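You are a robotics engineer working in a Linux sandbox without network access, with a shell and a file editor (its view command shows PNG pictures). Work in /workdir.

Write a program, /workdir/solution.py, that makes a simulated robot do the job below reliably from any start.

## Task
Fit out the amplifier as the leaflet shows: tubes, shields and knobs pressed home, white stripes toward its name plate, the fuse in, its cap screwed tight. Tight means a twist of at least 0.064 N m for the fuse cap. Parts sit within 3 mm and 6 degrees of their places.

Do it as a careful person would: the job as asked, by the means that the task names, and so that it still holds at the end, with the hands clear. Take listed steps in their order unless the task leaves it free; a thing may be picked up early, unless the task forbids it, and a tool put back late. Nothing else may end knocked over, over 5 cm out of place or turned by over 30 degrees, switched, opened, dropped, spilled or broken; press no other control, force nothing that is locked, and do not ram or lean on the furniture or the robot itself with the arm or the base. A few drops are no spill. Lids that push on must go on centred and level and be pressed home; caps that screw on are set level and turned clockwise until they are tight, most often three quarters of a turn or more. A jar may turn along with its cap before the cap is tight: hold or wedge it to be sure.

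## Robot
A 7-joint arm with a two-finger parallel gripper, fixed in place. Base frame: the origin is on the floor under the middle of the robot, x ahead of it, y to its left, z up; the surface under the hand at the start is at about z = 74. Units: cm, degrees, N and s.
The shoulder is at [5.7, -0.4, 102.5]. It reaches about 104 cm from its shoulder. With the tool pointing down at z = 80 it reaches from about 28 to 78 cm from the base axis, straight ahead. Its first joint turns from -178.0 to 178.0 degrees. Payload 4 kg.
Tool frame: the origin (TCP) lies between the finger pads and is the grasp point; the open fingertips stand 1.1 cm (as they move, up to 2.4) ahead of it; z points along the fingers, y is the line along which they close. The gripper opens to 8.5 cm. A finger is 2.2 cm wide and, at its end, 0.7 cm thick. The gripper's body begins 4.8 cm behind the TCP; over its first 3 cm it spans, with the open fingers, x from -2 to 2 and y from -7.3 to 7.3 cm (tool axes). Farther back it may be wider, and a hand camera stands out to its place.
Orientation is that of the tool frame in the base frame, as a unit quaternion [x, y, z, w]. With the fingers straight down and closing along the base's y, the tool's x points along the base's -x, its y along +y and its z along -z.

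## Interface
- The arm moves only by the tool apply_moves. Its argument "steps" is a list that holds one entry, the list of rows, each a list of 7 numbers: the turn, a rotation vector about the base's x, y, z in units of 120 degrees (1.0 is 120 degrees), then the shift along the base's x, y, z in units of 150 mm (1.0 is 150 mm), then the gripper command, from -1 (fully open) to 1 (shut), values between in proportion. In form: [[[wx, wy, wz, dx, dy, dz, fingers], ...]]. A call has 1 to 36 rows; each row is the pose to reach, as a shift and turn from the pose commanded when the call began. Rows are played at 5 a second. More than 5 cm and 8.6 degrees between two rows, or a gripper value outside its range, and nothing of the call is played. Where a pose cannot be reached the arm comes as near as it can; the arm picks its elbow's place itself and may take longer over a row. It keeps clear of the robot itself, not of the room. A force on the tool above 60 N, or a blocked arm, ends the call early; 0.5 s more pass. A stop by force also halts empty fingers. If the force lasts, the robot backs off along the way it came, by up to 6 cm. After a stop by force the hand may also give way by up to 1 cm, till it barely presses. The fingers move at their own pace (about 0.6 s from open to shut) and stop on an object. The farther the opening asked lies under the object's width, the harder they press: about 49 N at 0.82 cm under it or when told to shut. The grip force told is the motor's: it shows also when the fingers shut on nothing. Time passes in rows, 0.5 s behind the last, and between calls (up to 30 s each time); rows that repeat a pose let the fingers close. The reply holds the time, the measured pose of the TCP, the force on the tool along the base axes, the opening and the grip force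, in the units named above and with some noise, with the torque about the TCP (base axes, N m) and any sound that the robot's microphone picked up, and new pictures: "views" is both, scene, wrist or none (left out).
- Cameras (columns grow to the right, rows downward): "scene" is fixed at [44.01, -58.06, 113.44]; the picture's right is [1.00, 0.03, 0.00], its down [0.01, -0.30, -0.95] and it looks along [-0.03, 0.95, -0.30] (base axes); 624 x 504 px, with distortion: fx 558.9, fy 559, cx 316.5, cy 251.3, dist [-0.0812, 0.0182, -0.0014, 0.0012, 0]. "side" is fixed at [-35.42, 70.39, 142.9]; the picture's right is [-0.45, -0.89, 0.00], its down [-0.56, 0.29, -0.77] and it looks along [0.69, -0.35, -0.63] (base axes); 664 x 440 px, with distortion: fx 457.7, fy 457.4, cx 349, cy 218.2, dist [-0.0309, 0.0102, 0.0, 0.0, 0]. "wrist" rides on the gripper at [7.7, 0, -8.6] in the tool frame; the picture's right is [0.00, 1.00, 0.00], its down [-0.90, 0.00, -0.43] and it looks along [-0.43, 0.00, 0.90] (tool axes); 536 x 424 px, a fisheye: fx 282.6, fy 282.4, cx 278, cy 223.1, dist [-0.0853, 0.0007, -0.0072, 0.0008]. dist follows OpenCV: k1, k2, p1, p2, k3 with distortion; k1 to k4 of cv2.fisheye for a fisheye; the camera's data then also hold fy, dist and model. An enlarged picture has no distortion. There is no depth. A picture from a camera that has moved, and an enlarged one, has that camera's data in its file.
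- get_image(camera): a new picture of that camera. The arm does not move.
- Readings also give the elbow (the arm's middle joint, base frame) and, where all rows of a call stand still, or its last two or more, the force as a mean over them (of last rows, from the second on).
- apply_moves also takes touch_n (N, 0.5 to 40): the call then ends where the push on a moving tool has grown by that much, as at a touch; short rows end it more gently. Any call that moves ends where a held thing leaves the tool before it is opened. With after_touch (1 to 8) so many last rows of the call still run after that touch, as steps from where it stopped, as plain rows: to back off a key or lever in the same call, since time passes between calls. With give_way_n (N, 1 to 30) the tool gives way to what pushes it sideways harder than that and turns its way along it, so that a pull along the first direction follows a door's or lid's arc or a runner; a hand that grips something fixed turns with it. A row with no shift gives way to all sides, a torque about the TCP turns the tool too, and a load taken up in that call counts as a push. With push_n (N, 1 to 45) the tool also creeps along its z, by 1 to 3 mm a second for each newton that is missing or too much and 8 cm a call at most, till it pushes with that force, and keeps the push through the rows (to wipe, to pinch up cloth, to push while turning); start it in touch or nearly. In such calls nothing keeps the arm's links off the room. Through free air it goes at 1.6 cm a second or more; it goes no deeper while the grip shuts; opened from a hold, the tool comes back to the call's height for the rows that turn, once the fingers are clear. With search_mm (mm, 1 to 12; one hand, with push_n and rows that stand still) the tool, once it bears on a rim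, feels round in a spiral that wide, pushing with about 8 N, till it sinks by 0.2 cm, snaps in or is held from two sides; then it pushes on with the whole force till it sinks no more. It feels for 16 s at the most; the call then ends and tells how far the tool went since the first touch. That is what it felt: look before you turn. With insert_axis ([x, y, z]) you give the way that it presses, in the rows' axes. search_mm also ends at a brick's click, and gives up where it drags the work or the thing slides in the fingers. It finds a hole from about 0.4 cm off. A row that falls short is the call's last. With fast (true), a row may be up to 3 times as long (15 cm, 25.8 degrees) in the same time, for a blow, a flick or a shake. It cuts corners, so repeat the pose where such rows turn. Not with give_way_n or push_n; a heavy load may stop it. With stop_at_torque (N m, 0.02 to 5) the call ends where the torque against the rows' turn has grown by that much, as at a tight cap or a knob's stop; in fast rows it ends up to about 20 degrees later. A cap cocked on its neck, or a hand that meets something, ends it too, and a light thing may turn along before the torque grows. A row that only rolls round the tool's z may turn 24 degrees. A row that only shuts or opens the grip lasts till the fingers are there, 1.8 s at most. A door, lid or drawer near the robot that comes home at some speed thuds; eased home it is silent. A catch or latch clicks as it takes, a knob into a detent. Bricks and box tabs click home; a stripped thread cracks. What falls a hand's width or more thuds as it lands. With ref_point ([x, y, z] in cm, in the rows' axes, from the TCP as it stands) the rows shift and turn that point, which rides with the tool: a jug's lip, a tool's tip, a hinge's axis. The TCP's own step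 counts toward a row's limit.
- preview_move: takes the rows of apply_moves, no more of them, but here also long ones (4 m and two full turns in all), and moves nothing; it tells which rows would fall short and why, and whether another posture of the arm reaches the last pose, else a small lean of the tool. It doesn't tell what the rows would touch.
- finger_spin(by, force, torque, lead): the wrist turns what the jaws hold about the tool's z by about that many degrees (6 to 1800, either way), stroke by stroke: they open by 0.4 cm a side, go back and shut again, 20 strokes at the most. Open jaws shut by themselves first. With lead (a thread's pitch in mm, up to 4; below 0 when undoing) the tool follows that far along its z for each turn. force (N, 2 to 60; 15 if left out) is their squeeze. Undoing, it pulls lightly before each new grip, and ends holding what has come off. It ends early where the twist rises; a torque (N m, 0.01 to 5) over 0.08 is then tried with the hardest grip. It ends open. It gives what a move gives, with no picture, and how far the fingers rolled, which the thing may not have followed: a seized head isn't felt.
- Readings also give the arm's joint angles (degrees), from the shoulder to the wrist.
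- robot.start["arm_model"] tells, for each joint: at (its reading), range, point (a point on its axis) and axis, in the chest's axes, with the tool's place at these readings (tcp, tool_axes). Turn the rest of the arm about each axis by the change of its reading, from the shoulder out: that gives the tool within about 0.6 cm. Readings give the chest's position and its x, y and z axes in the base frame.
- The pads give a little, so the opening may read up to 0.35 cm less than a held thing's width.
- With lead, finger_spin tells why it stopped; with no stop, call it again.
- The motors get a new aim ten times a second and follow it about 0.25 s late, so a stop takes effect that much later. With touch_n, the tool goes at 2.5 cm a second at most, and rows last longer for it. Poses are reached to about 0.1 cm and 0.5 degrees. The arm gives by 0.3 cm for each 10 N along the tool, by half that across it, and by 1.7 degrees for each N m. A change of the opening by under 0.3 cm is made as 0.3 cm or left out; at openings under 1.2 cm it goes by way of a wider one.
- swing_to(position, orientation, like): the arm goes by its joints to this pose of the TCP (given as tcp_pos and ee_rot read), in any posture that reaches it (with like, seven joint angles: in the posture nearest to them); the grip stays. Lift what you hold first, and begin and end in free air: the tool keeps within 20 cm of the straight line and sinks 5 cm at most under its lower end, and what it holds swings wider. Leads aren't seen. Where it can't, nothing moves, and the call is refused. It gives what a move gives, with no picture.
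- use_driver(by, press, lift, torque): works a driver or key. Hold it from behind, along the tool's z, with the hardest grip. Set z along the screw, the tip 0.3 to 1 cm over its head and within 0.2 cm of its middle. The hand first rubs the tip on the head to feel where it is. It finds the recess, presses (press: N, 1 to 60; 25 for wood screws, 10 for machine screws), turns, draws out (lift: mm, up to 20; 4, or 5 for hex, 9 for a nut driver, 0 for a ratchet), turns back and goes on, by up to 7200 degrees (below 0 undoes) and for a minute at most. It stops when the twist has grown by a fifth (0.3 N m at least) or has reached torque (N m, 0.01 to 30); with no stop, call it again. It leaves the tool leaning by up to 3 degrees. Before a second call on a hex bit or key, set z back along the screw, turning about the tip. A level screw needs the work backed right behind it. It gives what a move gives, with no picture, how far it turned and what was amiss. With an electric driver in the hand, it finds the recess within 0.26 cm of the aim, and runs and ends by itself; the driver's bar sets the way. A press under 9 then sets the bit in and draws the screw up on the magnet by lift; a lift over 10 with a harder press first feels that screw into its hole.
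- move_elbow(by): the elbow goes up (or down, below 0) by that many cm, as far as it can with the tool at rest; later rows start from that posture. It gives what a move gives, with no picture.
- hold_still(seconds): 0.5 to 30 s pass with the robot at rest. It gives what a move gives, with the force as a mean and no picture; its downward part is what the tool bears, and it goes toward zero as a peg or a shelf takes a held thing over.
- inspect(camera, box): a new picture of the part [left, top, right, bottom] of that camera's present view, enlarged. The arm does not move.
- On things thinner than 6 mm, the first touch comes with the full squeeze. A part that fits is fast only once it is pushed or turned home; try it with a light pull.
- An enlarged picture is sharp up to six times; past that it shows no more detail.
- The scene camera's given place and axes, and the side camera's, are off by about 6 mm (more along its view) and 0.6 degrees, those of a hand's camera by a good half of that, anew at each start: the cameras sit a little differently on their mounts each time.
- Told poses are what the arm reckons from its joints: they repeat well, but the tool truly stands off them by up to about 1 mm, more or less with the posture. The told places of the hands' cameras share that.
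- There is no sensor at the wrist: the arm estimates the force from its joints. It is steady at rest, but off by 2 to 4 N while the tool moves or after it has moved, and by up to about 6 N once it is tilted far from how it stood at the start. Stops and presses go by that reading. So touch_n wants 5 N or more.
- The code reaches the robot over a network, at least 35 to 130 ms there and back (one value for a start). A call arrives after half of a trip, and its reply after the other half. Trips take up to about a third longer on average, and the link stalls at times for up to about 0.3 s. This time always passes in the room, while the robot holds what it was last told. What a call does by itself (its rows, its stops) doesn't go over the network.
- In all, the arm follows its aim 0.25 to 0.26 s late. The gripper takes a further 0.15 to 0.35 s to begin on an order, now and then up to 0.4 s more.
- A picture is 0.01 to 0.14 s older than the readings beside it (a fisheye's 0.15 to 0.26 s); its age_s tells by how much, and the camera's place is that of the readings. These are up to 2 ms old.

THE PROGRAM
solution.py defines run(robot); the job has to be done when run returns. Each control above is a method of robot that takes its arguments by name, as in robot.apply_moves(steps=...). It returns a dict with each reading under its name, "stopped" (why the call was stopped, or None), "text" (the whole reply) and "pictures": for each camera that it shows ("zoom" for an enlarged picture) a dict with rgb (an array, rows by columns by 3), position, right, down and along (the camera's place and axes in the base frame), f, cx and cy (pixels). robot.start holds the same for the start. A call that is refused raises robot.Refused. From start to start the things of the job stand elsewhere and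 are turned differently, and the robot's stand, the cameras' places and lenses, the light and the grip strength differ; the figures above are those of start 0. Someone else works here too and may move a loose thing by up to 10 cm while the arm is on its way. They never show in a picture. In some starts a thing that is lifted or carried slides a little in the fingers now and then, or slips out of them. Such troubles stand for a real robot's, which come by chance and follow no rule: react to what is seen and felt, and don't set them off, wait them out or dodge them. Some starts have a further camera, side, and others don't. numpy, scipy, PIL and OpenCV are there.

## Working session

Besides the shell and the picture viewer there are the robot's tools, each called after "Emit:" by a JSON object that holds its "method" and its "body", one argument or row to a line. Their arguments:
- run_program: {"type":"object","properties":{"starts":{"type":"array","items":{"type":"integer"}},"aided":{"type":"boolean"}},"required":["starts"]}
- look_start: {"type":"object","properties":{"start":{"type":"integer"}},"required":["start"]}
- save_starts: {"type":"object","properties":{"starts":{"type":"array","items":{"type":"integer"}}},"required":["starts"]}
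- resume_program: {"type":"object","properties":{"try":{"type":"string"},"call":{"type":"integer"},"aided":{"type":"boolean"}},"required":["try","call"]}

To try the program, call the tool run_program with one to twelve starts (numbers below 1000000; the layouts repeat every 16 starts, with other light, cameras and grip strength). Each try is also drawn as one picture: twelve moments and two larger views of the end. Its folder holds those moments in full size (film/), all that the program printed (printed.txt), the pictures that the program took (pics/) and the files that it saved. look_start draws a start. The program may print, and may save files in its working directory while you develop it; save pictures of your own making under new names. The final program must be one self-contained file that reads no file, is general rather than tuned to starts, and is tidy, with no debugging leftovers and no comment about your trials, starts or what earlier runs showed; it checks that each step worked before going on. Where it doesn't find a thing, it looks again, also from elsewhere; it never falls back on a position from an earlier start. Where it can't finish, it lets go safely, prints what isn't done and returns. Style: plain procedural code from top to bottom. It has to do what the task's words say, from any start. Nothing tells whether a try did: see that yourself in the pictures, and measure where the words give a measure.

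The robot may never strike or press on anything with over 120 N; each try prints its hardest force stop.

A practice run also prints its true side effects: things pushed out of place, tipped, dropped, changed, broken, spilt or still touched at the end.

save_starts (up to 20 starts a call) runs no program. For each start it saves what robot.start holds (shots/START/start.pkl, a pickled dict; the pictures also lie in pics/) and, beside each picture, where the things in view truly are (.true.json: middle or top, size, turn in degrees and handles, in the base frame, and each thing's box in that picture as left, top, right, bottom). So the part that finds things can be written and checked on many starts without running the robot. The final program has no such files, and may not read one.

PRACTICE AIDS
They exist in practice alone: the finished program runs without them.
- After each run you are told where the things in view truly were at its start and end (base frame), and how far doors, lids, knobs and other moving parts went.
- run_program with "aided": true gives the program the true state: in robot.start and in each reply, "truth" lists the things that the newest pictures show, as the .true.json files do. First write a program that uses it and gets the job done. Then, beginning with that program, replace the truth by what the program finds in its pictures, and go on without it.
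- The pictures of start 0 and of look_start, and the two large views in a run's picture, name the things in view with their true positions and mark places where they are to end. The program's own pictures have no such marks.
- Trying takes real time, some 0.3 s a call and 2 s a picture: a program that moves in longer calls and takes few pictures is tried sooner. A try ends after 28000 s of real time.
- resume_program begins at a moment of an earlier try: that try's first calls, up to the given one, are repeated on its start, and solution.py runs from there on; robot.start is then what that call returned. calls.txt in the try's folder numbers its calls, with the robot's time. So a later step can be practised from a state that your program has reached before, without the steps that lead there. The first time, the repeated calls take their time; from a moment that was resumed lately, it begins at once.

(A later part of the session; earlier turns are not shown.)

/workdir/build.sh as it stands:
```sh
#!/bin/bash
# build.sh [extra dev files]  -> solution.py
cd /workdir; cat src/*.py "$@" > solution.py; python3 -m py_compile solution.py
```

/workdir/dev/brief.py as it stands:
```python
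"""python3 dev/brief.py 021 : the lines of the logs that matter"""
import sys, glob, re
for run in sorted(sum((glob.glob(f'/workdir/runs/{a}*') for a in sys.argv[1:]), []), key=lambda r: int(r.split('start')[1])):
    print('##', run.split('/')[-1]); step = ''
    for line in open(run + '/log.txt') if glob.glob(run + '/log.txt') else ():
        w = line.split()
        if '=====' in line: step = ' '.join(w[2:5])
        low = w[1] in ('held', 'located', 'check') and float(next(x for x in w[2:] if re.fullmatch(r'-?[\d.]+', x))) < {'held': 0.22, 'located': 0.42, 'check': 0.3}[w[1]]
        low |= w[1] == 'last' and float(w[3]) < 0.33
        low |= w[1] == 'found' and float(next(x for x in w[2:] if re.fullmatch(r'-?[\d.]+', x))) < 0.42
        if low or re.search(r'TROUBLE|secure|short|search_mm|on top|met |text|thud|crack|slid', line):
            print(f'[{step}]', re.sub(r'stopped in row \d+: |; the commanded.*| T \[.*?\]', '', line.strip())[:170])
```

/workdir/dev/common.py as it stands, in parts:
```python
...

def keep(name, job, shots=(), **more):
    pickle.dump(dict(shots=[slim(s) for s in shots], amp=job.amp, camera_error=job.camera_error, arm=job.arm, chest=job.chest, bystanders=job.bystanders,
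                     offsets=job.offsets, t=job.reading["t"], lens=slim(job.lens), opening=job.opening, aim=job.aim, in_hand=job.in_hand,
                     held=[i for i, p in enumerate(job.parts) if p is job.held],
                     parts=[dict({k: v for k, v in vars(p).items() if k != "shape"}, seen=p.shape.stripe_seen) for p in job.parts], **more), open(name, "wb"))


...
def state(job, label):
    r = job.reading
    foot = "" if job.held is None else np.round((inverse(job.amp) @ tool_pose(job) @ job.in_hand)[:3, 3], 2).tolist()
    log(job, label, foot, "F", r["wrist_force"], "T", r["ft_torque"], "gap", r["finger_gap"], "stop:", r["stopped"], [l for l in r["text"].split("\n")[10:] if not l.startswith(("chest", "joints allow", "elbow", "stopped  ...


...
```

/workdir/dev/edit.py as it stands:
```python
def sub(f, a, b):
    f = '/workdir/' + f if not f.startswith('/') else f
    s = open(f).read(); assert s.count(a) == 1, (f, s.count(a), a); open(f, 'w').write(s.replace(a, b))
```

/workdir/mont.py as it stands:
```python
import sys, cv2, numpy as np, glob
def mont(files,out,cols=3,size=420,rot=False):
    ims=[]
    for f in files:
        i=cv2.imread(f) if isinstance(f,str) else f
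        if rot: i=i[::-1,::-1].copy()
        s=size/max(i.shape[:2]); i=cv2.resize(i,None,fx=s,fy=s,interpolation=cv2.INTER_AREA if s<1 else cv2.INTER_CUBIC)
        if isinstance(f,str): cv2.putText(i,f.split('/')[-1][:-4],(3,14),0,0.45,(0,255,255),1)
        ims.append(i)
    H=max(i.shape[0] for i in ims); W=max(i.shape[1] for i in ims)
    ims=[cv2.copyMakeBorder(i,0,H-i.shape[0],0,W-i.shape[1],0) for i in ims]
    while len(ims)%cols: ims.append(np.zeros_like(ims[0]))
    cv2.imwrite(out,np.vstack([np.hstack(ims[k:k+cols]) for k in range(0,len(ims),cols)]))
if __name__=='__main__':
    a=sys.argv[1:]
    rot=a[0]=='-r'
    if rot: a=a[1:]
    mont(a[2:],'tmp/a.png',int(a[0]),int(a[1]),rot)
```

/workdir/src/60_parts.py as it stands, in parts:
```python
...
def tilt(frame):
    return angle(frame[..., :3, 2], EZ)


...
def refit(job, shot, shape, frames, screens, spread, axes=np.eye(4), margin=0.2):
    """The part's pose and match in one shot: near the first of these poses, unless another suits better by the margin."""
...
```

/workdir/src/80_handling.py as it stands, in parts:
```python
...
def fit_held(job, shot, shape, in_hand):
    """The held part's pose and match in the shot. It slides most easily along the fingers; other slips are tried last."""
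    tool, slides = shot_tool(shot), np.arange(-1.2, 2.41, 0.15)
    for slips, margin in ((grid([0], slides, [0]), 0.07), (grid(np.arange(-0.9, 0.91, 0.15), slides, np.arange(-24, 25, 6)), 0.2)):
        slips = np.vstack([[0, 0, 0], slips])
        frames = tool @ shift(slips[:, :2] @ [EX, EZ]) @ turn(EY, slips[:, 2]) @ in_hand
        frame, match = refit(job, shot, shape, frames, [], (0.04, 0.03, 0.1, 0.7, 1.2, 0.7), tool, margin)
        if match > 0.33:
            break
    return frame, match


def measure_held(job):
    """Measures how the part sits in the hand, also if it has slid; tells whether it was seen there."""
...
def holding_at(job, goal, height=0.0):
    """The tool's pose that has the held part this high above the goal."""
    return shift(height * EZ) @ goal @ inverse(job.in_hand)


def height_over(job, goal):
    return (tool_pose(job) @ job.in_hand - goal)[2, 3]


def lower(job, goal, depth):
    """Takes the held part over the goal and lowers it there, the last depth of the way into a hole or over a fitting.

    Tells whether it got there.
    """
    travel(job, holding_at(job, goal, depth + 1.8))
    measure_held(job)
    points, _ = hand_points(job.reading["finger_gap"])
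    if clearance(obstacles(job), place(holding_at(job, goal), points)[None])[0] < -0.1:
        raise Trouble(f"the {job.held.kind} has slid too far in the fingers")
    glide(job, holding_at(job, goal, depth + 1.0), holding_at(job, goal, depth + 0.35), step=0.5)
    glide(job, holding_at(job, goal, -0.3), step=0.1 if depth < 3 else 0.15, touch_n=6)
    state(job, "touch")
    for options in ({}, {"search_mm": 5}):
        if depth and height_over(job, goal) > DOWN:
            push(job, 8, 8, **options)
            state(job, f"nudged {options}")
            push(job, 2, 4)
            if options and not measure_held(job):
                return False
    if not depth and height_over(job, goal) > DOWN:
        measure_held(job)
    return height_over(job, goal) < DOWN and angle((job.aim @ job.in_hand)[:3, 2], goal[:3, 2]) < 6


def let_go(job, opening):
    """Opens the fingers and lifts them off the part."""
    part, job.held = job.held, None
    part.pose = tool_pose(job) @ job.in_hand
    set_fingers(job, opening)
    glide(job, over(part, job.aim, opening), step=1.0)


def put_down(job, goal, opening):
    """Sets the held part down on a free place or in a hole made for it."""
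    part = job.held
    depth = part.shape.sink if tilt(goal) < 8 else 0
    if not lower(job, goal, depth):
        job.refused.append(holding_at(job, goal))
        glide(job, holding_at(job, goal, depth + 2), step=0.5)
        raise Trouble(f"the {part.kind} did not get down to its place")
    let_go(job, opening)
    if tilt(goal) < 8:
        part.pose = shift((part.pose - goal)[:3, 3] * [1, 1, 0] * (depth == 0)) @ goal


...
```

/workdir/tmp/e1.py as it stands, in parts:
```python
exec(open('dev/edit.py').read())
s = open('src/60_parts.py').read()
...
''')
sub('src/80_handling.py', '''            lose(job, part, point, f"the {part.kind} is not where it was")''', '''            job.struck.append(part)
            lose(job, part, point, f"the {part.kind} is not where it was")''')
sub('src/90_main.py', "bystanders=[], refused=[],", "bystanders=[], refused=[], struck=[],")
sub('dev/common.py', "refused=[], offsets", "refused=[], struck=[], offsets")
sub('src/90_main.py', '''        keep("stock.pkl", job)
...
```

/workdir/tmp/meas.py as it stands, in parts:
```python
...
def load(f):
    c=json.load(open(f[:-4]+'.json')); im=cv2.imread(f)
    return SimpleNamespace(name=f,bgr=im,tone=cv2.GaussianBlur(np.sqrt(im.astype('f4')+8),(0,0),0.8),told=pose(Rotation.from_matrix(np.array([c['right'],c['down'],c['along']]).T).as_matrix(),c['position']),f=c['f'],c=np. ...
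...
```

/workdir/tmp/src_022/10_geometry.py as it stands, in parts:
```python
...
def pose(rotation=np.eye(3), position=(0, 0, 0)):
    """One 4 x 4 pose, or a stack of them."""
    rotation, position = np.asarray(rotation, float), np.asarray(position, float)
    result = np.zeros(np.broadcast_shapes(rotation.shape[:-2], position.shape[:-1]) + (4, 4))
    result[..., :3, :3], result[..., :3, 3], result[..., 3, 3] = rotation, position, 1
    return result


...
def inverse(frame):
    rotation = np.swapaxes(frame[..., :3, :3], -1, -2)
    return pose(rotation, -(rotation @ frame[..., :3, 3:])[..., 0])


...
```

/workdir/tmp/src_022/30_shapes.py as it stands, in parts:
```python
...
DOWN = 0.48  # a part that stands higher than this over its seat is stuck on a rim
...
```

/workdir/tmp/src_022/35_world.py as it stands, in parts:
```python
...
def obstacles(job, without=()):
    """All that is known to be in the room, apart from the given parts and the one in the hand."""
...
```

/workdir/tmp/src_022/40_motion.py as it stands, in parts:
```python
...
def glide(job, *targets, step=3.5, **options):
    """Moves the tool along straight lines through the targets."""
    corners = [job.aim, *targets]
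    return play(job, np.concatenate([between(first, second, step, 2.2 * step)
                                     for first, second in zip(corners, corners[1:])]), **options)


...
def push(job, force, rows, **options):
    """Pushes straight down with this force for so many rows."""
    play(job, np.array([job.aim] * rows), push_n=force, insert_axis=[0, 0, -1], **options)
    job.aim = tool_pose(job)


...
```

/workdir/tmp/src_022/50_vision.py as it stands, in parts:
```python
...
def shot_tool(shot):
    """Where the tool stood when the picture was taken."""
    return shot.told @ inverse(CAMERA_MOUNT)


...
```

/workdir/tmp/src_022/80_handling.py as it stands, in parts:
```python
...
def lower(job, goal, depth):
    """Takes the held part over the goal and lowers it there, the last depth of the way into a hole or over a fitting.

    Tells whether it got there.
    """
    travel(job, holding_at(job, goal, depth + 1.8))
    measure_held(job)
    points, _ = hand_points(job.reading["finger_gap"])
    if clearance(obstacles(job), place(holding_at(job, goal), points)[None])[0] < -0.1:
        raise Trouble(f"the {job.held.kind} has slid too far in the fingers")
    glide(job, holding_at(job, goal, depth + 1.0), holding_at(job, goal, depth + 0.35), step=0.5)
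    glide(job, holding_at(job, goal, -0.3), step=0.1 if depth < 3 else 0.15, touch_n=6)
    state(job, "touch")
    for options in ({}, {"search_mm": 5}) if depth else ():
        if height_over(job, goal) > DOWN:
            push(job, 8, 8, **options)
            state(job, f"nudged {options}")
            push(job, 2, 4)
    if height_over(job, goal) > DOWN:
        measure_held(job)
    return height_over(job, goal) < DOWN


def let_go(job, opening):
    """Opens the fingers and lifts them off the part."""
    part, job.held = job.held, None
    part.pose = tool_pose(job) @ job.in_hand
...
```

```bash
cd /workdir; cat > tmp/x.py <<'EOF'
exec(open('/workdir/dev/off.py').read())
d=pickle.load(open('/workdir/runs/022_start45/state_0702.5.pkl','rb'))
print(np.round(inverse(d['amp'])@d['aim'],2), d['opening'])
print(np.round(inverse(d['amp'])@d['aim']@d['in_hand'],2))
EOF
python3 tmp/x.py; sed -n 386,399p runs/026_start45/calls.txt
```

```text
[[  0.5    0.71  -0.5  -30.25]
 [  0.51  -0.71  -0.49  -6.21]
 [ -0.7   -0.01  -0.71  88.75]
 [  0.     0.     0.     1.  ]] 4.26
[[  0.73   0.68   0.01 -31.23]
 [ -0.68   0.73   0.01  -7.11]
 [ -0.    -0.01   1.    80.34]
 [  0.     0.     0.     1.  ]]
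386 687.4 s apply_moves
387 689.7 s apply_moves
388 691.0 s apply_moves
389 698.4 s apply_moves
390 696.2 s apply_moves
391 697.4 s apply_moves
392 698.9 s apply_moves
393 700.3 s apply_moves
394 703.5 s swing_to
395 704.7 s hold_still
396 704.7 s inspect
397 708.3 s swing_to
398 709.3 s hold_still
399 709.4 s get_image
```

```bash
cd /workdir; cat > tmp/e2.py <<'EOF'
exec(open('dev/edit.py').read())
s = open('src/80_handling.py').read()
a, b = s.index('    for options in ({}, {"search_mm": 5}):'), s.index('def let_go')
s = s[:a] + '''    for options in ({}, {"search_mm": 5}) if depth else ():
        if height_over(job, goal) > DOWN:
            push(job, 8, 8, **options)
            state(job, f"nudged {options}")
            push(job, 2, 4)
            if options:
                return straighten(job, goal)
    if height_over(job, goal) > DOWN:
        measure_held(job)
    return height_over(job, goal) < DOWN


''' + s[b:]
s = s.replace('''def lower(job, goal, depth):''', '''def straighten(job, goal):
    """Sets the held part plumb over its foot, since feeling for a hole leaves it leaning; tells whether it is down in it."""
    measure_held(job)
    frame = job.aim @ job.in_hand
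    if height_over(job, goal) > DOWN or tilt(frame) > 10:
        return False
    glide(job, holding_at(job, pose(goal[:3, :3], frame[:3, 3])), step=0.2, touch_n=8)
    state(job, "straightened")
    return True


def lower(job, goal, depth):''')
s = s.replace('''    if not lower(job, goal, depth):
        job.refused''', '''    if not (lower(job, goal, depth) or lower(job, goal, depth)):
        job.refused''')
s = s.replace('''refit(job, shot, shape, frames, [], (0.04''', '''refit(job, shot, shape, frames, screens, (0.04''')
s = s.replace('''    tool, slides = shot_tool(shot), np.arange(-1.2, 2.41, 0.15)
''', '''    tool, slides, screens = shot_tool(shot), np.arange(-1.2, 2.41, 0.15), obstacles(job)
''')
open('src/80_handling.py', 'w').write(s)
sub('dev/common.py', '''def keep(name, job, shots=(), **more):
''', '''def keep(name, job, shots=(), **more):
    import resource
    more["rss"] = resource.getrusage(resource.RUSAGE_SELF).ru_maxrss // 1024
''')
EOF
python3 tmp/e2.py; sed -n '/^def straighten/,/^def let_go/p' src/80_handling.py; ./build.sh dev/common.py
free -m
```

```text
def straighten(job, goal):
    """Sets the held part plumb over its foot, since feeling for a hole leaves it leaning; tells whether it is down in it."""
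    measure_held(job)
    frame = job.aim @ job.in_hand
    if height_over(job, goal) > DOWN or tilt(frame) > 10:
        return False
    glide(job, holding_at(job, pose(goal[:3, :3], frame[:3, 3])), step=0.2, touch_n=8)
    state(job, "straightened")
    return True


def lower(job, goal, depth):
    """Takes the held part over the goal and lowers it there, the last depth of the way into a hole or over a fitting.

    Tells whether it got there.
    """
    travel(job, holding_at(job, goal, depth + 1.8))
    measure_held(job)
    points, _ = hand_points(job.reading["finger_gap"])
    if clearance(obstacles(job), place(holding_at(job, goal), points)[None])[0] < -0.1:
        raise Trouble(f"the {job.held.kind} has slid too far in the fingers")
    glide(job, holding_at(job, goal, depth + 1.0), holding_at(job, goal, depth + 0.35), step=0.5)
    glide(job, holding_at(job, goal, -0.3), step=0.1 if depth < 3 else 0.15, touch_n=6)
    state(job, "touch")
    for options in ({}, {"search_mm": 5}) if depth else ():
        if height_over(job, goal) > DOWN:
            push(job, 8, 8, **options)
            state(job, f"nudged {options}")
            push(job, 2, 4)
            if options:
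                return straighten(job, goal)
    if height_over(job, goal) > DOWN:
        measure_held(job)
    return height_over(job, goal) < DOWN


def let_go(job, opening):
               total        used        free      shared  buff/cache   available
Mem:            3984         351        3565          13         299        3632
Swap:              0           0           0
```

Emit:
{"method": "run_program", "body": {
  "starts": [100,109,96,97,98,101,102,103,104,105],
  "aided": true
}}

```text
start 100: the program ran to its end; ended at 3871 s after 2472 calls; force stops 0; side effects: amp knob0 on the floor; picture: runs/027_start100/film.png
truly, at the start (base frame, cm): rectifier tube middle [4.5, 76.5, 75.6], turned 121.0 degrees; black power tube middle [-9.5, 69.2, 75.6], turned 138.0 degrees; black power tube middle [13.1, 70.4, 80.6], turned -45.0 degrees; small glass tube middle [7.4, 54.8, 78.7], turned -45.0 degrees; tube shield middle [45.7, 22.7, 76.6], turned -44.0 degrees; small glass tube middle [12.7, 60.1, 78.7], turned -45.0 degrees; tube shield middle [36.8, 16.6, 76.6], turned 14.0 degrees; small glass tube middle [18.0, 65.4, 78.7], turned -45.0 degrees; tube shield middle [42.4, 58.0, 75.4], turned -108.0 degrees; control knob middle [28.8, 20.8, 75.1], turned 112.0 degrees; control knob middle [47.4, 47.5, 74.9], turned -157.0 degrees; fuse cap middle [53.4, 23.1, 76.3], turned 9.0 degrees; amplifier chassis middle [30.1, 42.8, 81.2], turned -45.0 degrees; amplifier board middle [30.1, 42.8, 75.3], turned -45.0 degrees
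truly, at the end (base frame, cm): rectifier tube middle [30.3, 50.4, 84.5], turned -45.0 degrees; black power tube middle [37.6, 43.0, 85.4], turned -45.0 degrees; black power tube middle [34.0, 46.7, 85.4], turned -45.0 degrees; small glass tube middle [28.8, 41.5, 83.2], turned 0.0 degrees; tube shield middle [32.7, 37.7, 83.4], turned -159.0 degrees; small glass tube middle [24.9, 45.4, 83.2], turned -135.0 degrees; tube shield middle [24.9, 45.4, 83.4], turned 32.0 degrees; small glass tube middle [32.7, 37.7, 83.2], turned 0.0 degrees; tube shield middle [28.8, 41.5, 83.4], turned -14.0 degrees; control knob middle [81.3, -32.8, 1.1], turned -123.0 degrees; control knob middle [29.9, 32.8, 81.4], turned -45.0 degrees; fuse cap middle [17.7, 48.1, 82.3], turned -173.0 degrees; amplifier chassis middle [30.1, 42.8, 81.2], turned -45.0 degrees
Setback: the knob slipped out of the fingers.
Setback: the knob is not where it was.
Setback: the knob is not where it was.
Setback: the knob is not where it was.
Setback: the knob is not where it was.
Stopped: no knob could be found and fitted. Not fitted: knob.

start 109: the program ran to its end; ended at 1666 s after 894 calls; force stops 0; side effects: none; picture: runs/027_start109/film.png
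truly, at the start (base frame, cm): rectifier tube middle [18.6, 71.5, 75.6], turned 141.0 degrees; black power tube middle [10.3, 50.6, 76.8], turned -134.0 degrees; black power tube middle [23.7, 66.8, 80.6], turned -45.0 degrees; small glass tube middle [18.0, 51.3, 78.7], turned -45.0 degrees; tube shield middle [38.4, 22.8, 76.6], turned 83.0 degrees; small glass tube middle [23.3, 56.6, 78.7], turned -45.0 degrees; tube shield middle [31.3, 30.5, 76.6], turned 45.0 degrees; small glass tube middle [28.6, 61.9, 78.7], turned -45.0 degrees; tube shield middle [61.5, 45.1, 75.4], turned -134.0 degrees; control knob middle [49.1, 18.3, 76.1], turned 69.0 degrees; control knob middle [54.0, 47.8, 75.5], turned 44.0 degrees; fuse cap middle [67.4, -2.4, 75.2], turned 136.0 degrees; amplifier chassis middle [40.6, 39.3, 81.2], turned -45.0 degrees
truly, at the end (base frame, cm): rectifier tube middle [40.9, 46.9, 84.5], turned -45.0 degrees; black power tube middle [48.3, 39.5, 85.4], turned -45.0 degrees; black power tube middle [44.6, 43.2, 85.4], turned -45.0 degrees; small glass tube middle [39.4, 38.0, 83.2], turned -180.0 degrees; tube shield middle [39.4, 38.0, 83.4], turned 14.0 degrees; small glass tube middle [35.5, 41.9, 83.2], turned -120.0 degrees; tube shield middle [35.5, 41.9, 83.4], turned 45.0 degrees; small glass tube middle [43.3, 34.1, 83.2], turned -180.0 degrees; tube shield middle [43.3, 34.1, 83.4], turned -165.0 degrees; control knob middle [40.6, 29.3, 81.4], turned -45.0 degrees; control knob middle [45.2, 24.7, 81.4], turned -45.0 degrees; fuse cap middle [28.3, 44.6, 82.3], turned 24.0 degrees; amplifier chassis middle [40.7, 39.3, 81.2], turned -45.0 degrees; amplifier board middle [40.7, 39.3, 75.3], turned -45.0 degrees
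Setback: the knob does not show under the hand.
Setback: the knob is not where it was.
The amplifier is fitted out.

start 96: the program ran to its end; ended at 1400 s after 768 calls; force stops 0; side effects: none; picture: runs/027_start96/film.png
truly, at the start (base frame, cm): glass fuse middle [57.6, 4.6, 76.8], turned -45.0 degrees; rectifier tube middle [8.3, 66.1, 75.6], turned 136.0 degrees; black power tube middle [13.1, 49.1, 80.6], turned -45.0 degrees; black power tube middle [23.7, 59.8, 80.6], turned -45.0 degrees; small glass tube middle [18.0, 44.2, 78.7], turned -45.0 degrees; tube shield middle [46.6, 7.7, 76.6], turned -136.0 degrees; small glass tube middle [23.3, 49.5, 78.7], turned -45.0 degrees; tube shield middle [52.3, 1.5, 76.6], turned -40.0 degrees; small glass tube middle [28.6, 54.8, 78.7], turned -45.0 degrees; tube shield middle [68.3, 23.5, 76.6], turned 139.0 degrees; control knob middle [55.1, 17.1, 76.1], turned -36.0 degrees; control knob middle [70.4, 28.3, 74.9], turned 139.0 degrees; fuse cap middle [69.9, 6.9, 75.5], turned -49.0 degrees; amplifier chassis middle [40.6, 32.2, 81.2], turned -45.0 degrees; amplifier board middle [40.6, 32.2, 75.3], turned -45.0 degrees
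truly, at the end (base frame, cm): rectifier tube middle [40.9, 39.8, 84.5], turned -45.0 degrees; black power tube middle [44.6, 36.1, 85.4], turned -45.0 degrees; black power tube middle [48.2, 32.4, 85.4], turned -46.0 degrees; small glass tube middle [35.5, 34.8, 83.2], turned -135.0 degrees; tube shield middle [35.5, 34.8, 83.4], turned 151.0 degrees; small glass tube middle [39.4, 30.9, 83.2], turned 180.0 degrees; tube shield middle [39.4, 30.9, 83.4], turned 15.0 degrees; small glass tube middle [43.3, 27.0, 83.2], turned -180.0 degrees; tube shield middle [43.3, 27.0, 83.4], turned -15.0 degrees; control knob middle [40.5, 22.2, 81.4], turned -45.0 degrees; control knob middle [45.1, 17.6, 81.4], turned -45.0 degrees; fuse cap middle [28.3, 37.5, 82.3], turned 174.0 degrees; amplifier chassis middle [40.7, 32.2, 81.2], turned -45.0 degrees; amplifier board middle [40.7, 32.2, 75.3], turned -45.0 degrees
The amplifier is fitted out.

start 97: the program ran to its end; ended at 1856 s after 1004 calls; force stops 0; side effects: none; picture: runs/027_start97/film.png
truly, at the start (base frame, cm): rectifier tube middle [0.6, 77.2, 75.6], turned -42.0 degrees; black power tube middle [2.5, 59.8, 80.6], turned -45.0 degrees; black power tube middle [13.1, 70.4, 80.6], turned -45.0 degrees; small glass tube middle [7.4, 54.8, 78.7], turned -45.0 degrees; tube shield middle [43.3, 23.0, 76.6], turned -180.0 degrees; small glass tube middle [12.7, 60.1, 78.7], turned -45.0 degrees; tube shield middle [51.3, 25.1, 76.6], turned 104.0 degrees; small glass tube middle [18.0, 65.4, 78.7], turned -45.0 degrees; tube shield middle [50.8, 44.5, 75.4], turned 140.0 degrees; control knob middle [42.6, 14.7, 76.1], turned 41.0 degrees; control knob middle [57.3, 31.1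, 76.1], turned 139.0 degrees; fuse cap middle [46.7, 6.7, 75.7], turned -43.0 degrees; orange t-shirt middle [80.6, 19.2, 77.6], its own corners (two of the hem, then the upper outer ends) [[86.6, 13.9, 74.5], [80.9, 18.4, 74.5], [84.1, 29.6, 74.5], [79.1, 9.9, 74.5]], the middle of its top edge [76.3, 26.7, 74.9], 20% lying open; shirt basket middle [81.5, 19.6, 78.5], turned 45.0 degrees
truly, at the end (base frame, cm): rectifier tube middle [30.3, 50.4, 84.5], turned -45.0 degrees; black power tube middle [37.6, 43.1, 85.4], turned -45.0 degrees; black power tube middle [33.9, 46.7, 85.4], turned -45.0 degrees; small glass tube middle [28.8, 41.6, 83.2], turned 0.0 degrees; tube shield middle [24.9, 45.4, 83.4], turned -14.0 degrees; small glass tube middle [24.9, 45.4, 83.2], turned -135.0 degrees; tube shield middle [32.7, 37.7, 83.4], turned 165.0 degrees; small glass tube middle [32.7, 37.7, 83.2], turned 0.0 degrees; tube shield middle [28.8, 41.6, 83.4], turned 168.0 degrees; control knob middle [34.5, 28.2, 81.4], turned -45.0 degrees; control knob middle [29.9, 32.8, 81.4], turned -45.0 degrees; fuse cap middle [17.7, 48.1, 82.3], turned 164.0 degrees; amplifier chassis middle [30.1, 42.8, 81.2], turned -45.0 degrees; amplifier board middle [30.1, 42.8, 75.3], turned -45.0 degrees; amplifier leaflet middle [54.6, 60.8, 87.3], turned -45.0 degrees
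Setback: the knob slipped out of the fingers.
The amplifier is fitted out.

start 98: the program ran to its end; ended at 1548 s after 808 calls; force stops 0; side effects: none; picture: runs/027_start98/film.png
truly, at the start (base frame, cm): glass fuse middle [47.0, 15.2, 76.8], turned -45.0 degrees; rectifier tube middle [2.5, 74.9, 75.6], turned -61.0 degrees; black power tube middle [-11.8, 66.3, 75.6], turned -30.0 degrees; black power tube middle [13.1, 70.4, 80.6], turned -45.0 degrees; small glass tube middle [7.4, 54.8, 78.7], turned -45.0 degrees; tube shield middle [42.0, 10.9, 76.6], turned 163.0 degrees; small glass tube middle [12.7, 60.1, 78.7], turned -45.0 degrees; tube shield middle [47.4, 25.5, 78.4], turned -45.0 degrees; small glass tube middle [18.0, 65.4, 78.7], turned -45.0 degrees; tube shield middle [53.2, 33.6, 76.6], turned -110.0 degrees; control knob middle [37.5, 16.1, 76.1], turned -93.0 degrees; control knob middle [56.3, 23.3, 76.1], turned -51.0 degrees; fuse cap middle [43.3, 21.2, 76.3], turned -135.0 degrees; amplifier chassis middle [30.1, 42.8, 81.2], turned -45.0 degrees
truly, at the end (base frame, cm): rectifier tube middle [30.3, 50.4, 84.5], turned -46.0 degrees; black power tube middle [37.6, 43.0, 85.4], turned -46.0 degrees; black power tube middle [34.0, 46.7, 85.4], turned -44.0 degrees; small glass tube middle [28.8, 41.5, 83.2], turned 0.0 degrees; tube shield middle [28.8, 41.5, 83.4], turned -176.0 degrees; small glass tube middle [24.9, 45.4, 83.2], turned -135.0 degrees; tube shield middle [24.9, 45.4, 83.4], turned 45.0 degrees; small glass tube middle [32.7, 37.7, 83.2], turned 0.0 degrees; tube shield middle [32.7, 37.7, 83.4], turned -165.0 degrees; control knob middle [29.9, 32.8, 81.4], turned -45.0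 degrees; control knob middle [34.5, 28.2, 81.4], turned -45.0 degrees; fuse cap middle [17.7, 48.1, 82.3], turned 177.0 degrees; amplifier chassis middle [30.1, 42.8, 81.2], turned -45.0 degrees; amplifier board middle [30.1, 42.8, 75.3], turned -45.0 degrees
The amplifier is fitted out.

start 101: the program ran to its end; ended at 1422 s after 740 calls; force stops 0; side effects: none; picture: runs/027_start101/film.png
truly, at the start (base frame, cm): glass fuse middle [44.0, -22.5, 76.8], turned -90.0 degrees; rectifier tube middle [58.2, 49.6, 75.6], turned 89.0 degrees; black power tube middle [37.8, 25.6, 76.8], turned -164.0 degrees; black power tube middle [59.0, 40.5, 80.6], turned -90.0 degrees; small glass tube middle [44.0, 33.5, 78.7], turned -90.0 degrees; tube shield middle [51.3, -16.5, 76.6], turned -54.0 degrees; small glass tube middle [51.5, 33.5, 78.7], turned -90.0 degrees; tube shield middle [38.3, -15.2, 76.6], turned 121.0 degrees; small glass tube middle [59.0, 33.5, 78.7], turned -90.0 degrees; tube shield middle [64.1, -12.3, 76.6], turned 21.0 degrees; control knob middle [42.0, -29.7, 75.1], turned -8.0 degrees; control knob middle [64.1, -22.0, 76.1], turned 10.0 degrees; fuse cap middle [39.5, -22.6, 76.3], turned -123.0 degrees; amplifier chassis middle [51.5, 9.0, 81.2], turned -90.0 degrees; amplifier board middle [51.5, 9.0, 75.3], turned -90.0 degrees
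truly, at the end (base frame, cm): glass fuse middle [46.5, 21.5, 81.8], turned 150.0 degrees; rectifier tube middle [57.0, 14.2, 84.5], turned -91.0 degrees; black power tube middle [57.0, 3.8, 85.4], turned -90.0 degrees; black power tube middle [57.0, 9.0, 85.4], turned -88.0 degrees; small glass tube middle [49.7, 9.0, 83.2], turned -45.0 degrees; tube shield middle [49.7, 9.0, 83.4], turned 146.0 degrees; small glass tube middle [49.7, 14.5, 83.2], turned -180.0 degrees; tube shield middle [49.7, 14.5, 83.4], turned 30.0 degrees; small glass tube middle [49.7, 3.5, 83.2], turned 135.0 degrees; tube shield middle [49.7, 3.5, 83.4], turned -30.0 degrees; control knob middle [44.3, -4.5, 81.4], turned -90.0 degrees; control knob middle [44.3, 2.0, 81.4], turned -90.0 degrees; fuse cap middle [46.5, 21.5, 82.3], turned -3.0 degrees; amplifier chassis middle [51.5, 9.0, 81.2], turned -90.0 degrees; amplifier board middle [51.5, 9.0, 75.3], turned -90.0 degrees; amplifier leaflet middle [81.6, 7.5, 87.3], turned -97.0 degrees
The amplifier is fitted out.

start 102: the program ran to its end; ended at 1424 s after 730 calls; force stops 0; side effects: none; picture: runs/027_start102/film.png
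truly, at the start (base frame, cm): glass fuse middle [34.0, -32.5, 76.8], turned -90.0 degrees; rectifier tube middle [46.2, 44.6, 75.6], turned -93.0 degrees; black power tube middle [27.8, 19.4, 76.8], turned 88.0 degrees; black power tube middle [49.0, 30.5, 80.6], turned -90.0 degrees; small glass tube middle [34.0, 23.5, 78.7], turned -90.0 degrees; tube shield middle [30.8, -21.5, 76.6], turned 141.0 degrees; small glass tube middle [41.5, 23.5, 78.7], turned -90.0 degrees; tube shield middle [27.8, -34.2, 76.6], turned 132.0 degrees; small glass tube middle [49.0, 23.5, 78.7], turned -90.0 degrees; tube shield middle [58.4, -28.8, 75.4], turned -33.0 degrees; control knob middle [45.0, -36.6, 76.1], turned 127.0 degrees; control knob middle [57.0, -20.5, 74.9], turned -96.0 degrees; fuse cap middle [44.3, -21.0, 76.3], turned 15.0 degrees; amplifier chassis middle [41.5, -1.0, 81.2], turned -90.0 degrees; amplifier board middle [41.5, -1.0, 75.3], turned -90.0 degrees; amplifier leaflet middle [72.6, 2.2, 87.3], turned -84.0 degrees
truly, at the end (base frame, cm): rectifier tube middle [47.0, 4.2, 84.5], turned -91.0 degrees; black power tube middle [47.0, -6.2, 85.4], turned -89.0 degrees; black power tube middle [47.0, -1.0, 85.4], turned -92.0 degrees; small glass tube middle [39.7, 4.5, 83.2], turned 180.0 degrees; tube shield middle [39.7, -1.0, 83.4], turned -59.0 degrees; small glass tube middle [39.7, -1.0, 83.2], turned 135.0 degrees; tube shield middle [39.7, 4.5, 83.4], turned 56.0 degrees; small glass tube middle [39.7, -6.5, 83.2], turned 135.0 degrees; tube shield middle [39.7, -6.5, 83.4], turned -30.0 degrees; control knob middle [34.3, -14.5, 81.4], turned -90.0 degrees; control knob middle [34.3, -8.0, 81.4], turned -90.0 degrees; fuse cap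 middle [36.5, 11.5, 82.3], turned 151.0 degrees; amplifier chassis middle [41.5, -1.0, 81.2], turned -90.0 degrees; amplifier board middle [41.5, -1.0, 75.3], turned -90.0 degrees
The amplifier is fitted out.

start 103: the program ran to its end; ended at 1431 s after 759 calls; force stops 0; side effects: none; picture: runs/027_start103/film.png
truly, at the start (base frame, cm): glass fuse middle [4.6, -57.6, 76.8], turned -135.0 degrees; rectifier tube middle [65.9, -19.3, 75.6], turned -159.0 degrees; black power tube middle [57.9, 4.3, 75.6], turned -123.0 degrees; black power tube middle [59.8, -23.7, 80.6], turned -135.0 degrees; small glass tube middle [44.2, -18.0, 78.7], turned -135.0 degrees; tube shield middle [13.6, -39.7, 76.6], turned -24.0 degrees; small glass tube middle [49.5, -23.3, 78.7], turned -135.0 degrees; tube shield middle [14.4, -54.4, 76.6], turned 102.0 degrees; small glass tube middle [54.8, -28.6, 78.7], turned -135.0 degrees; tube shield middle [33.4, -59.1, 76.6], turned 27.0 degrees; control knob middle [1.4, -53.2, 76.1], turned 38.0 degrees; control knob middle [22.4, -76.3, 74.9], turned -114.0 degrees; fuse cap middle [2.1, -46.1, 75.5], turned 139.0 degrees; amplifier chassis middle [32.2, -40.7, 81.2], turned -135.0 degrees; amplifier board middle [32.2, -40.7, 75.3], turned -135.0 degrees
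truly, at the end (base frame, cm): glass fuse middle [37.5, -28.3, 81.8], turned 60.0 degrees; rectifier tube middle [39.8, -40.9, 84.5], turned -136.0 degrees; black power tube middle [32.4, -48.3, 85.4], turned -136.0 degrees; black power tube middle [36.1, -44.6, 85.4], turned -136.0 degrees; small glass tube middle [34.8, -35.5, 83.2], turned 150.0 degrees; tube shield middle [34.8, -35.5, 83.4], turned 180.0 degrees; small glass tube middle [30.9, -39.4, 83.2], turned 90.0 degrees; tube shield middle [30.9, -39.4, 83.4], turned -104.0 degrees; small glass tube middle [27.0, -43.3, 83.2], turned 90.0 degrees; tube shield middle [27.0, -43.3, 83.4], turned -47.0 degrees; control knob middle [22.1, -40.6, 81.4], turned -135.0 degrees; control knob middle [17.6, -45.2, 81.4], turned -135.0 degrees; fuse cap middle [37.5, -28.3, 82.3], turned 122.0 degrees; amplifier chassis middle [32.2, -40.7, 81.2], turned -135.0 degrees; amplifier board middle [32.2, -40.7, 75.3], turned -135.0 degrees
Setback: the shield is not where it was.
The amplifier is fitted out.

start 104: the program ran to its end; ended at 1273 s after 842 calls; force stops 0; side effects: none; picture: runs/027_start104/film.png
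truly, at the start (base frame, cm): glass fuse middle [47.0, 15.2, 76.8], turned -45.0 degrees; rectifier tube middle [5.3, 74.4, 75.6], turned 14.0 degrees; black power tube middle [-0.4, 53.8, 76.8], turned 37.0 degrees; black power tube middle [13.1, 70.4, 80.6], turned -45.0 degrees; small glass tube middle [7.4, 54.8, 78.7], turned -45.0 degrees; tube shield middle [33.9, 19.8, 76.6], turned -29.0 degrees; small glass tube middle [12.7, 60.1, 78.7], turned -45.0 degrees; tube shield middle [38.6, 17.8, 76.6], turned -137.0 degrees; small glass tube middle [18.0, 65.4, 78.7], turned -45.0 degrees; tube shield middle [41.0, 59.9, 75.4], turned 107.0 degrees; control knob middle [47.3, 10.4, 76.1], turned 60.0 degrees; control knob middle [58.2, 31.6, 76.1], turned -19.0 degrees; fuse cap middle [39.6, 8.2, 75.1], turned -140.0 degrees; amplifier chassis middle [30.0, 42.8, 81.2], turned -45.0 degrees; amplifier board middle [30.0, 42.8, 75.3], turned -45.0 degrees; orange t-shirt middle [80.6, 19.2, 77.6], its own corners (two of the hem, then the upper outer ends) [[86.6, 13.9, 74.5], [80.9, 18.4, 74.5], [84.1, 29.6, 74.5], [79.1, 9.9, 74.5]], the middle of its top edge [76.3, 26.7, 74.9], 20% lying open
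truly, at the end (base frame, cm): glass fuse middle [47.0, 15.2, 76.8], turned -45.0 degrees; rectifier tube middle [5.3, 74.4, 75.6], turned 14.0 degrees; black power tube middle [-0.4, 53.8, 76.8], turned 37.0 degrees; black power tube middle [13.1, 70.4, 80.6], turned -45.0 degrees; small glass tube middle [7.4, 54.8, 78.7], turned -45.0 degrees; tube shield middle [33.9, 19.8, 76.6], turned -29.0 degrees; small glass tube middle [12.7, 60.1, 78.7], turned -45.0 degrees; tube shield middle [38.6, 17.8, 76.6], turned -137.0 degrees; small glass tube middle [18.0, 65.4, 78.7], turned -45.0 degrees; tube shield middle [41.0, 59.9, 75.4], turned 107.0 degrees; control knob middle [47.3, 10.4, 76.1], turned 60.0 degrees; control knob middle [58.2, 31.6, 76.1], turned -19.0 degrees; fuse cap middle [39.6, 8.2, 75.1], turned -140.0 degrees
Stopped: no rectifier could be found and fitted. Not fitted: rectifier, power tube, power tube, small tube, small tube, small tube, shield, shield, shield, fuse, fuse cap, knob, knob.

start 105: the program ran to its end; ended at 1489 s after 787 calls; force stops 0; side effects: none; picture: runs/027_start105/film.png
truly, at the start (base frame, cm): glass fuse middle [39.0, -32.5, 76.8], turned -90.0 degrees; rectifier tube middle [53.1, 38.2, 75.6], turned -86.0 degrees; black power tube middle [33.6, 24.7, 76.8], turned -177.0 degrees; black power tube middle [54.0, 30.5, 80.6], turned -90.0 degrees; small glass tube middle [39.0, 23.5, 78.7], turned -90.0 degrees; tube shield middle [32.9, 3.8, 76.6], turned -18.0 degrees; small glass tube middle [46.5, 23.5, 78.7], turned -90.0 degrees; tube shield middle [36.9, -22.4, 76.6], turned -168.0 degrees; small glass tube middle [54.0, 23.5, 78.7], turned -90.0 degrees; tube shield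 middle [64.5, -10.1, 75.4], turned -126.0 degrees; control knob middle [43.8, -31.5, 76.1], turned -134.0 degrees; control knob middle [54.1, -28.8, 76.1], turned 104.0 degrees; fuse cap middle [29.7, -30.9, 75.5], turned 178.0 degrees; amplifier chassis middle [46.5, -1.0, 81.2], turned -90.0 degrees; amplifier board middle [46.5, -1.0, 75.3], turned -90.0 degrees
truly, at the end (base frame, cm): glass fuse middle [41.5, 11.5, 81.8], turned 75.0 degrees; rectifier tube middle [52.1, 4.2, 84.5], turned -89.0 degrees; black power tube middle [52.1, -6.2, 85.4], turned -90.0 degrees; black power tube middle [52.1, -1.0, 85.4], turned -91.0 degrees; small glass tube middle [44.8, 4.5, 83.2], turned -180.0 degrees; tube shield middle [44.8, 4.5, 83.4], turned -106.0 degrees; small glass tube middle [44.8, -1.0, 83.2], turned 135.0 degrees; tube shield middle [44.8, -1.0, 83.4], turned 1.0 degrees; small glass tube middle [44.8, -6.5, 83.2], turned 135.0 degrees; tube shield middle [44.8, -6.5, 83.4], turned 93.0 degrees; control knob middle [39.3, -14.5, 81.4], turned -90.0 degrees; control knob middle [39.4, -8.0, 81.4], turned -91.0 degrees; fuse cap middle [41.6, 11.5, 82.3], turned 0.0 degrees; amplifier chassis middle [46.6, -1.0, 81.2], turned -90.0 degrees; amplifier board middle [46.5, -1.0, 75.3], turned -90.0 degrees
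The amplifier is fitted out.
```

```bash
cd /workdir; cat runs/027_start104/log.txt | cut -c1-200 | head -60; python3 dev/brief.py 027 | cut -c1-200
```

```text
  80.3 found power tube 0.6 foot [-31.5, 7.5, 75.6] tilt 0.0 az 0 spin -0.0
  80.3 found small tube 0.55 foot [-24.5, 0.0, 75.9] tilt 0.0 az 0 spin -0.0
  80.3 found small tube 0.55 foot [-24.5, 7.5, 75.9] tilt 0.0 az 0 spin -0.0
  80.3 found fuse 0.39 foot [31.5, -7.5, 75.2] tilt 0.0 az 0 spin -0.0
  89.7 found small tube 0.61 foot [-24.5, -7.5, 75.9] tilt 0.0 az 0 spin -0.0
 112.9 found power tube 0.68 foot [-34.22, -13.04, 76.88] tilt 90.3 az -8 spin 173.4
 125.1 found fuse cap 0.62 foot [-37.32, 3.74, 75.69] tilt 89.5 az 149 spin 149.6
 138.2 found shield 0.75 foot [-2.85, 22.71, 75.49] tilt 90.0 az -119 spin -117.3
 147.8 found knob 0.81 foot [27.79, 12.02, 75.25] tilt 0.6 az 157 spin 45.0
 158.2 found knob 0.76 foot [35.06, -10.67, 75.29] tilt 1.1 az 158 spin 45.0
 176.7 found shield 0.76 foot [20.54, -11.5, 76.62] tilt 89.3 az -2 spin -1.2
 176.7 found shield 0.73 foot [20.01, -16.49, 76.58] tilt 88.9 az 110 spin 108.8
 760.2 ===== rectifier (-5.2, 5.5, 81.4)
## 027_start96
[] 80.8 found fuse 0.41 foot [31.5, -7.5, 75.2] tilt 0.0 az 0 spin 0.0
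## 027_start97
[rectifier (-5.2, 5.5,] 622.0 located rectifier 0.16 0.18
[shield (-5.5, -1.8,] 990.0 located shield 0.15 0.11
[shield (-5.5, -1.8,] 1089.4 on top  F [-0.3, -1.2, -0.3] gap 0.0 stop: the force on the tool changed by as much as was asked
[knob (7.0, -7.2,] 1709.0 text ['chest axes: [[1.0, 0.0, 0.0], [0.0, 1.0, 0.0], [0.0, 0.0, 1.0]]', 'stopped: the held thing left the tool
[knob (7.0, -7.2,] 1709.0 TROUBLE the knob slipped out of the fingers
## 027_start98
[secure ['shield']] 225.7 ===== secure ['shield']
[rectifier (-5.2, 5.5,] 304.7 short 0.26 [-0.3  0.3  0.1] chest axes: [[1.0, 0.0, 0.0], [0.0, 1.0, 0.0001], [0.0, -0.0001, 1.0]]
[rectifier (-5.2, 5.5,] 350.8 located rectifier 0.08 0.07
[shield (0.0, -1.8,] 1012.5 on top  F [-1.0, -0.9, -0.8] gap 0.0 stop: the force on the tool changed by as much as was asked
## 027_start100
[secure ['shield']] 183.4 ===== secure ['shield']
[power tube (5.2,] 466.3 located power tube 0.04 0.17
[power tube (5.2,] 482.1 last look 0.28 [-0.03  0.04  0.01] [ 0.  -0.1  0.2]
[shield (-5.5, -1.8,] 766.4 on top  F [0.2, 1.5, 1.2] gap 0.0 stop: the force on the tool changed by as much as was asked
[shield (5.5, -1.8,] 904.8 located shield 0.29 0.19
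[knob (13.5, -7.2,] 1350.7 text ['chest position: [-0.02, 0.0, 102.47]', 'chest axes: [[1.0, 0.0, 0.0], [0.0, 1.0, 0.0], [0.0, 0.0, 1.0]]', 'the held thing left the tool
[knob (13.5, -7.2,] 1350.7 TROUBLE the knob slipped out of the fingers
[knob (13.5, -7.2,] 1782.8 short 0.29 [-0.3  0.1  0.1] chest axes: [[1.0, 0.0, 0.0], [0.0, 1.0, 0.0001], [0.0, -0.0001, 1.0]]
[knob (13.5, -7.2,] 1783.6 short 0.32 [-0.   0.2  0.1] chest axes: [[1.0, 0.0, 0.0], [0.0, 1.0, 0.0], [0.0, 0.0, 1.0]]
[knob (13.5, -7.2,] 1787.4 short 0.31 [-0.3 -0.2 -0.1] chest axes: [[1.0, 0.0, 0.0], [0.0, 1.0, 0.0001], [0.0, -0.0001, 1.0]]
[knob (13.5, -7.2,] 1788.2 short 0.26 [ 0.6 -0.1 -0.2] chest axes: [[1.0, 0.0, 0.0], [0.0, 1.0, 0.0], [0.0, 0.0, 1.0]]
[knob (13.5, -7.2,] 1790.2 located knob -0.12 0.5
[knob (13.5, -7.2,] 1790.2 TROUBLE the knob is not where it was
[knob (13.5, -7.2,] 1818.8 found knob 0.38 foot [-53.85, 14.48, 75.26] tilt 83.4 az 180 spin 175.9
[knob (13.5, -7.2,] 1823.9 short 0.33 [-0.  -0.2 -0.2] chest axes: [[1.0, 0.0, 0.0], [0.0, 1.0, 0.0001], [0.0, -0.0001, 1.0]]
[knob (13.5, -7.2,] 1829.3 located knob -0.11 0.33
[knob (13.5, -7.2,] 1829.3 TROUBLE the knob is not where it was
[knob (13.5, -7.2,] 2620.1 found knob 0.4 foot [-53.91, -1.45, 75.18] tilt 86.6 az -180 spin -172.5
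[knob (13.5, -7.2,] 2632.7 located knob -0.04 0.08
[knob (13.5, -7.2,] 2632.7 TROUBLE the knob is not where it was
[knob (13.5, -7.2,] 2961.1 found knob 0.38 foot [-53.84, -1.1, 75.08] tilt 87.4 az -174 spin -170.3
[knob (13.5, -7.2,] 2969.2 located knob -0.18 0.07
[knob (13.5, -7.2,] 2969.2 TROUBLE the knob is not where it was
## 027_start101
[] 78.7 found fuse 0.4 foot [31.5, -7.5, 75.2] tilt 0.0 az 0 spin -0.0
[shield (-5.5, -1.8,] 627.6 located shield 0.27 0.33
[shield (0.0, -1.8,] 741.0 located shield 0.36 0.12
[shield (5.5, -1.8,] 853.4 located shield 0.29 0.16
## 027_start102
[] 90.2 found fuse 0.4 foot [31.5, -7.5, 75.2] tilt 0.0 az 0 spin 0.0
[secure ['shield']] 190.8 ===== secure ['shield']
## 027_start103
[] 80.4 found fuse 0.41 foot [31.5, -7.5, 75.2] tilt 0.0 az 0 spin 0.0
[] 114.9 found rectifier 0.4 foot [-37.39, 12.36, 75.48] tilt 82.9 az -114 spin -111.9
[secure ['shield', 'shield']] 187.2 ===== secure ['shield', 'shield']
[secure ['shield']] 240.2 ===== secure ['shield']
[secure ['shield']] 249.9 located shield -0.14 0.16
[secure ['shield']] 249.9 TROUBLE the shield is not where it was
[shield (-5.5, -1.8,] 766.7 on top  F [0.0, 0.2, 3.7] gap 0.0 stop: the force on the tool changed by as much as was asked
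[shield (0.0, -1.8,] 786.1 located shield 0.31 0.1
## 027_start104
[] 80.3 found fuse 0.39 foot [31.5, -7.5, 75.2] tilt 0.0 az 0 spin -0.0
## 027_start105
[secure ['shield']] 170.9 ===== secure ['shield']
[power tube (5.2,] 459.7 located power tube 0.28 0.12
[power tube (5.2,] 498.7 held 0.17 foot [ 0.02 -0.01 -0.06] turn [ 0.2  0.4 -0.2]
## 027_start109
[] 76.3 found fuse 0.39 foot [31.5, -7.5, 75.2] tilt 0.0 az 0 spin 0.0
[rectifier (-5.2, 5.5,] 206.3 short 0.27 [-0.2  0.1 -0. ] chest axes: [[1.0, 0.0, 0.0], [0.0, 1.0, 0.0001], [0.0, -0.0001, 1.0]]
[rectifier (-5.2, 5.5,] 207.1 short 0.29 [ 0.1 -0.  -0. ] chest axes: [[1.0, 0.0, 0.0], [0.0, 1.0, 0.0], [0.0, 0.0, 1.0]]
[rectifier (-5.2, 5.5,] 245.2 located rectifier 0.14 0.12
[shield (-5.5, -1.8,] 781.1 located shield 0.25 0.11
[knob (7.0, -7.2,] 1446.5 last look -0.39 [-0.   -0.02  0.  ] [ 0.  0. -0.]
[knob (7.0, -7.2,] 1446.5 TROUBLE the knob does not show under the hand
[knob (7.0, -7.2,] 1456.5 located knob -0.39 0.13
[knob (7.0, -7.2,] 1456.5 TROUBLE the knob is not where it was
```

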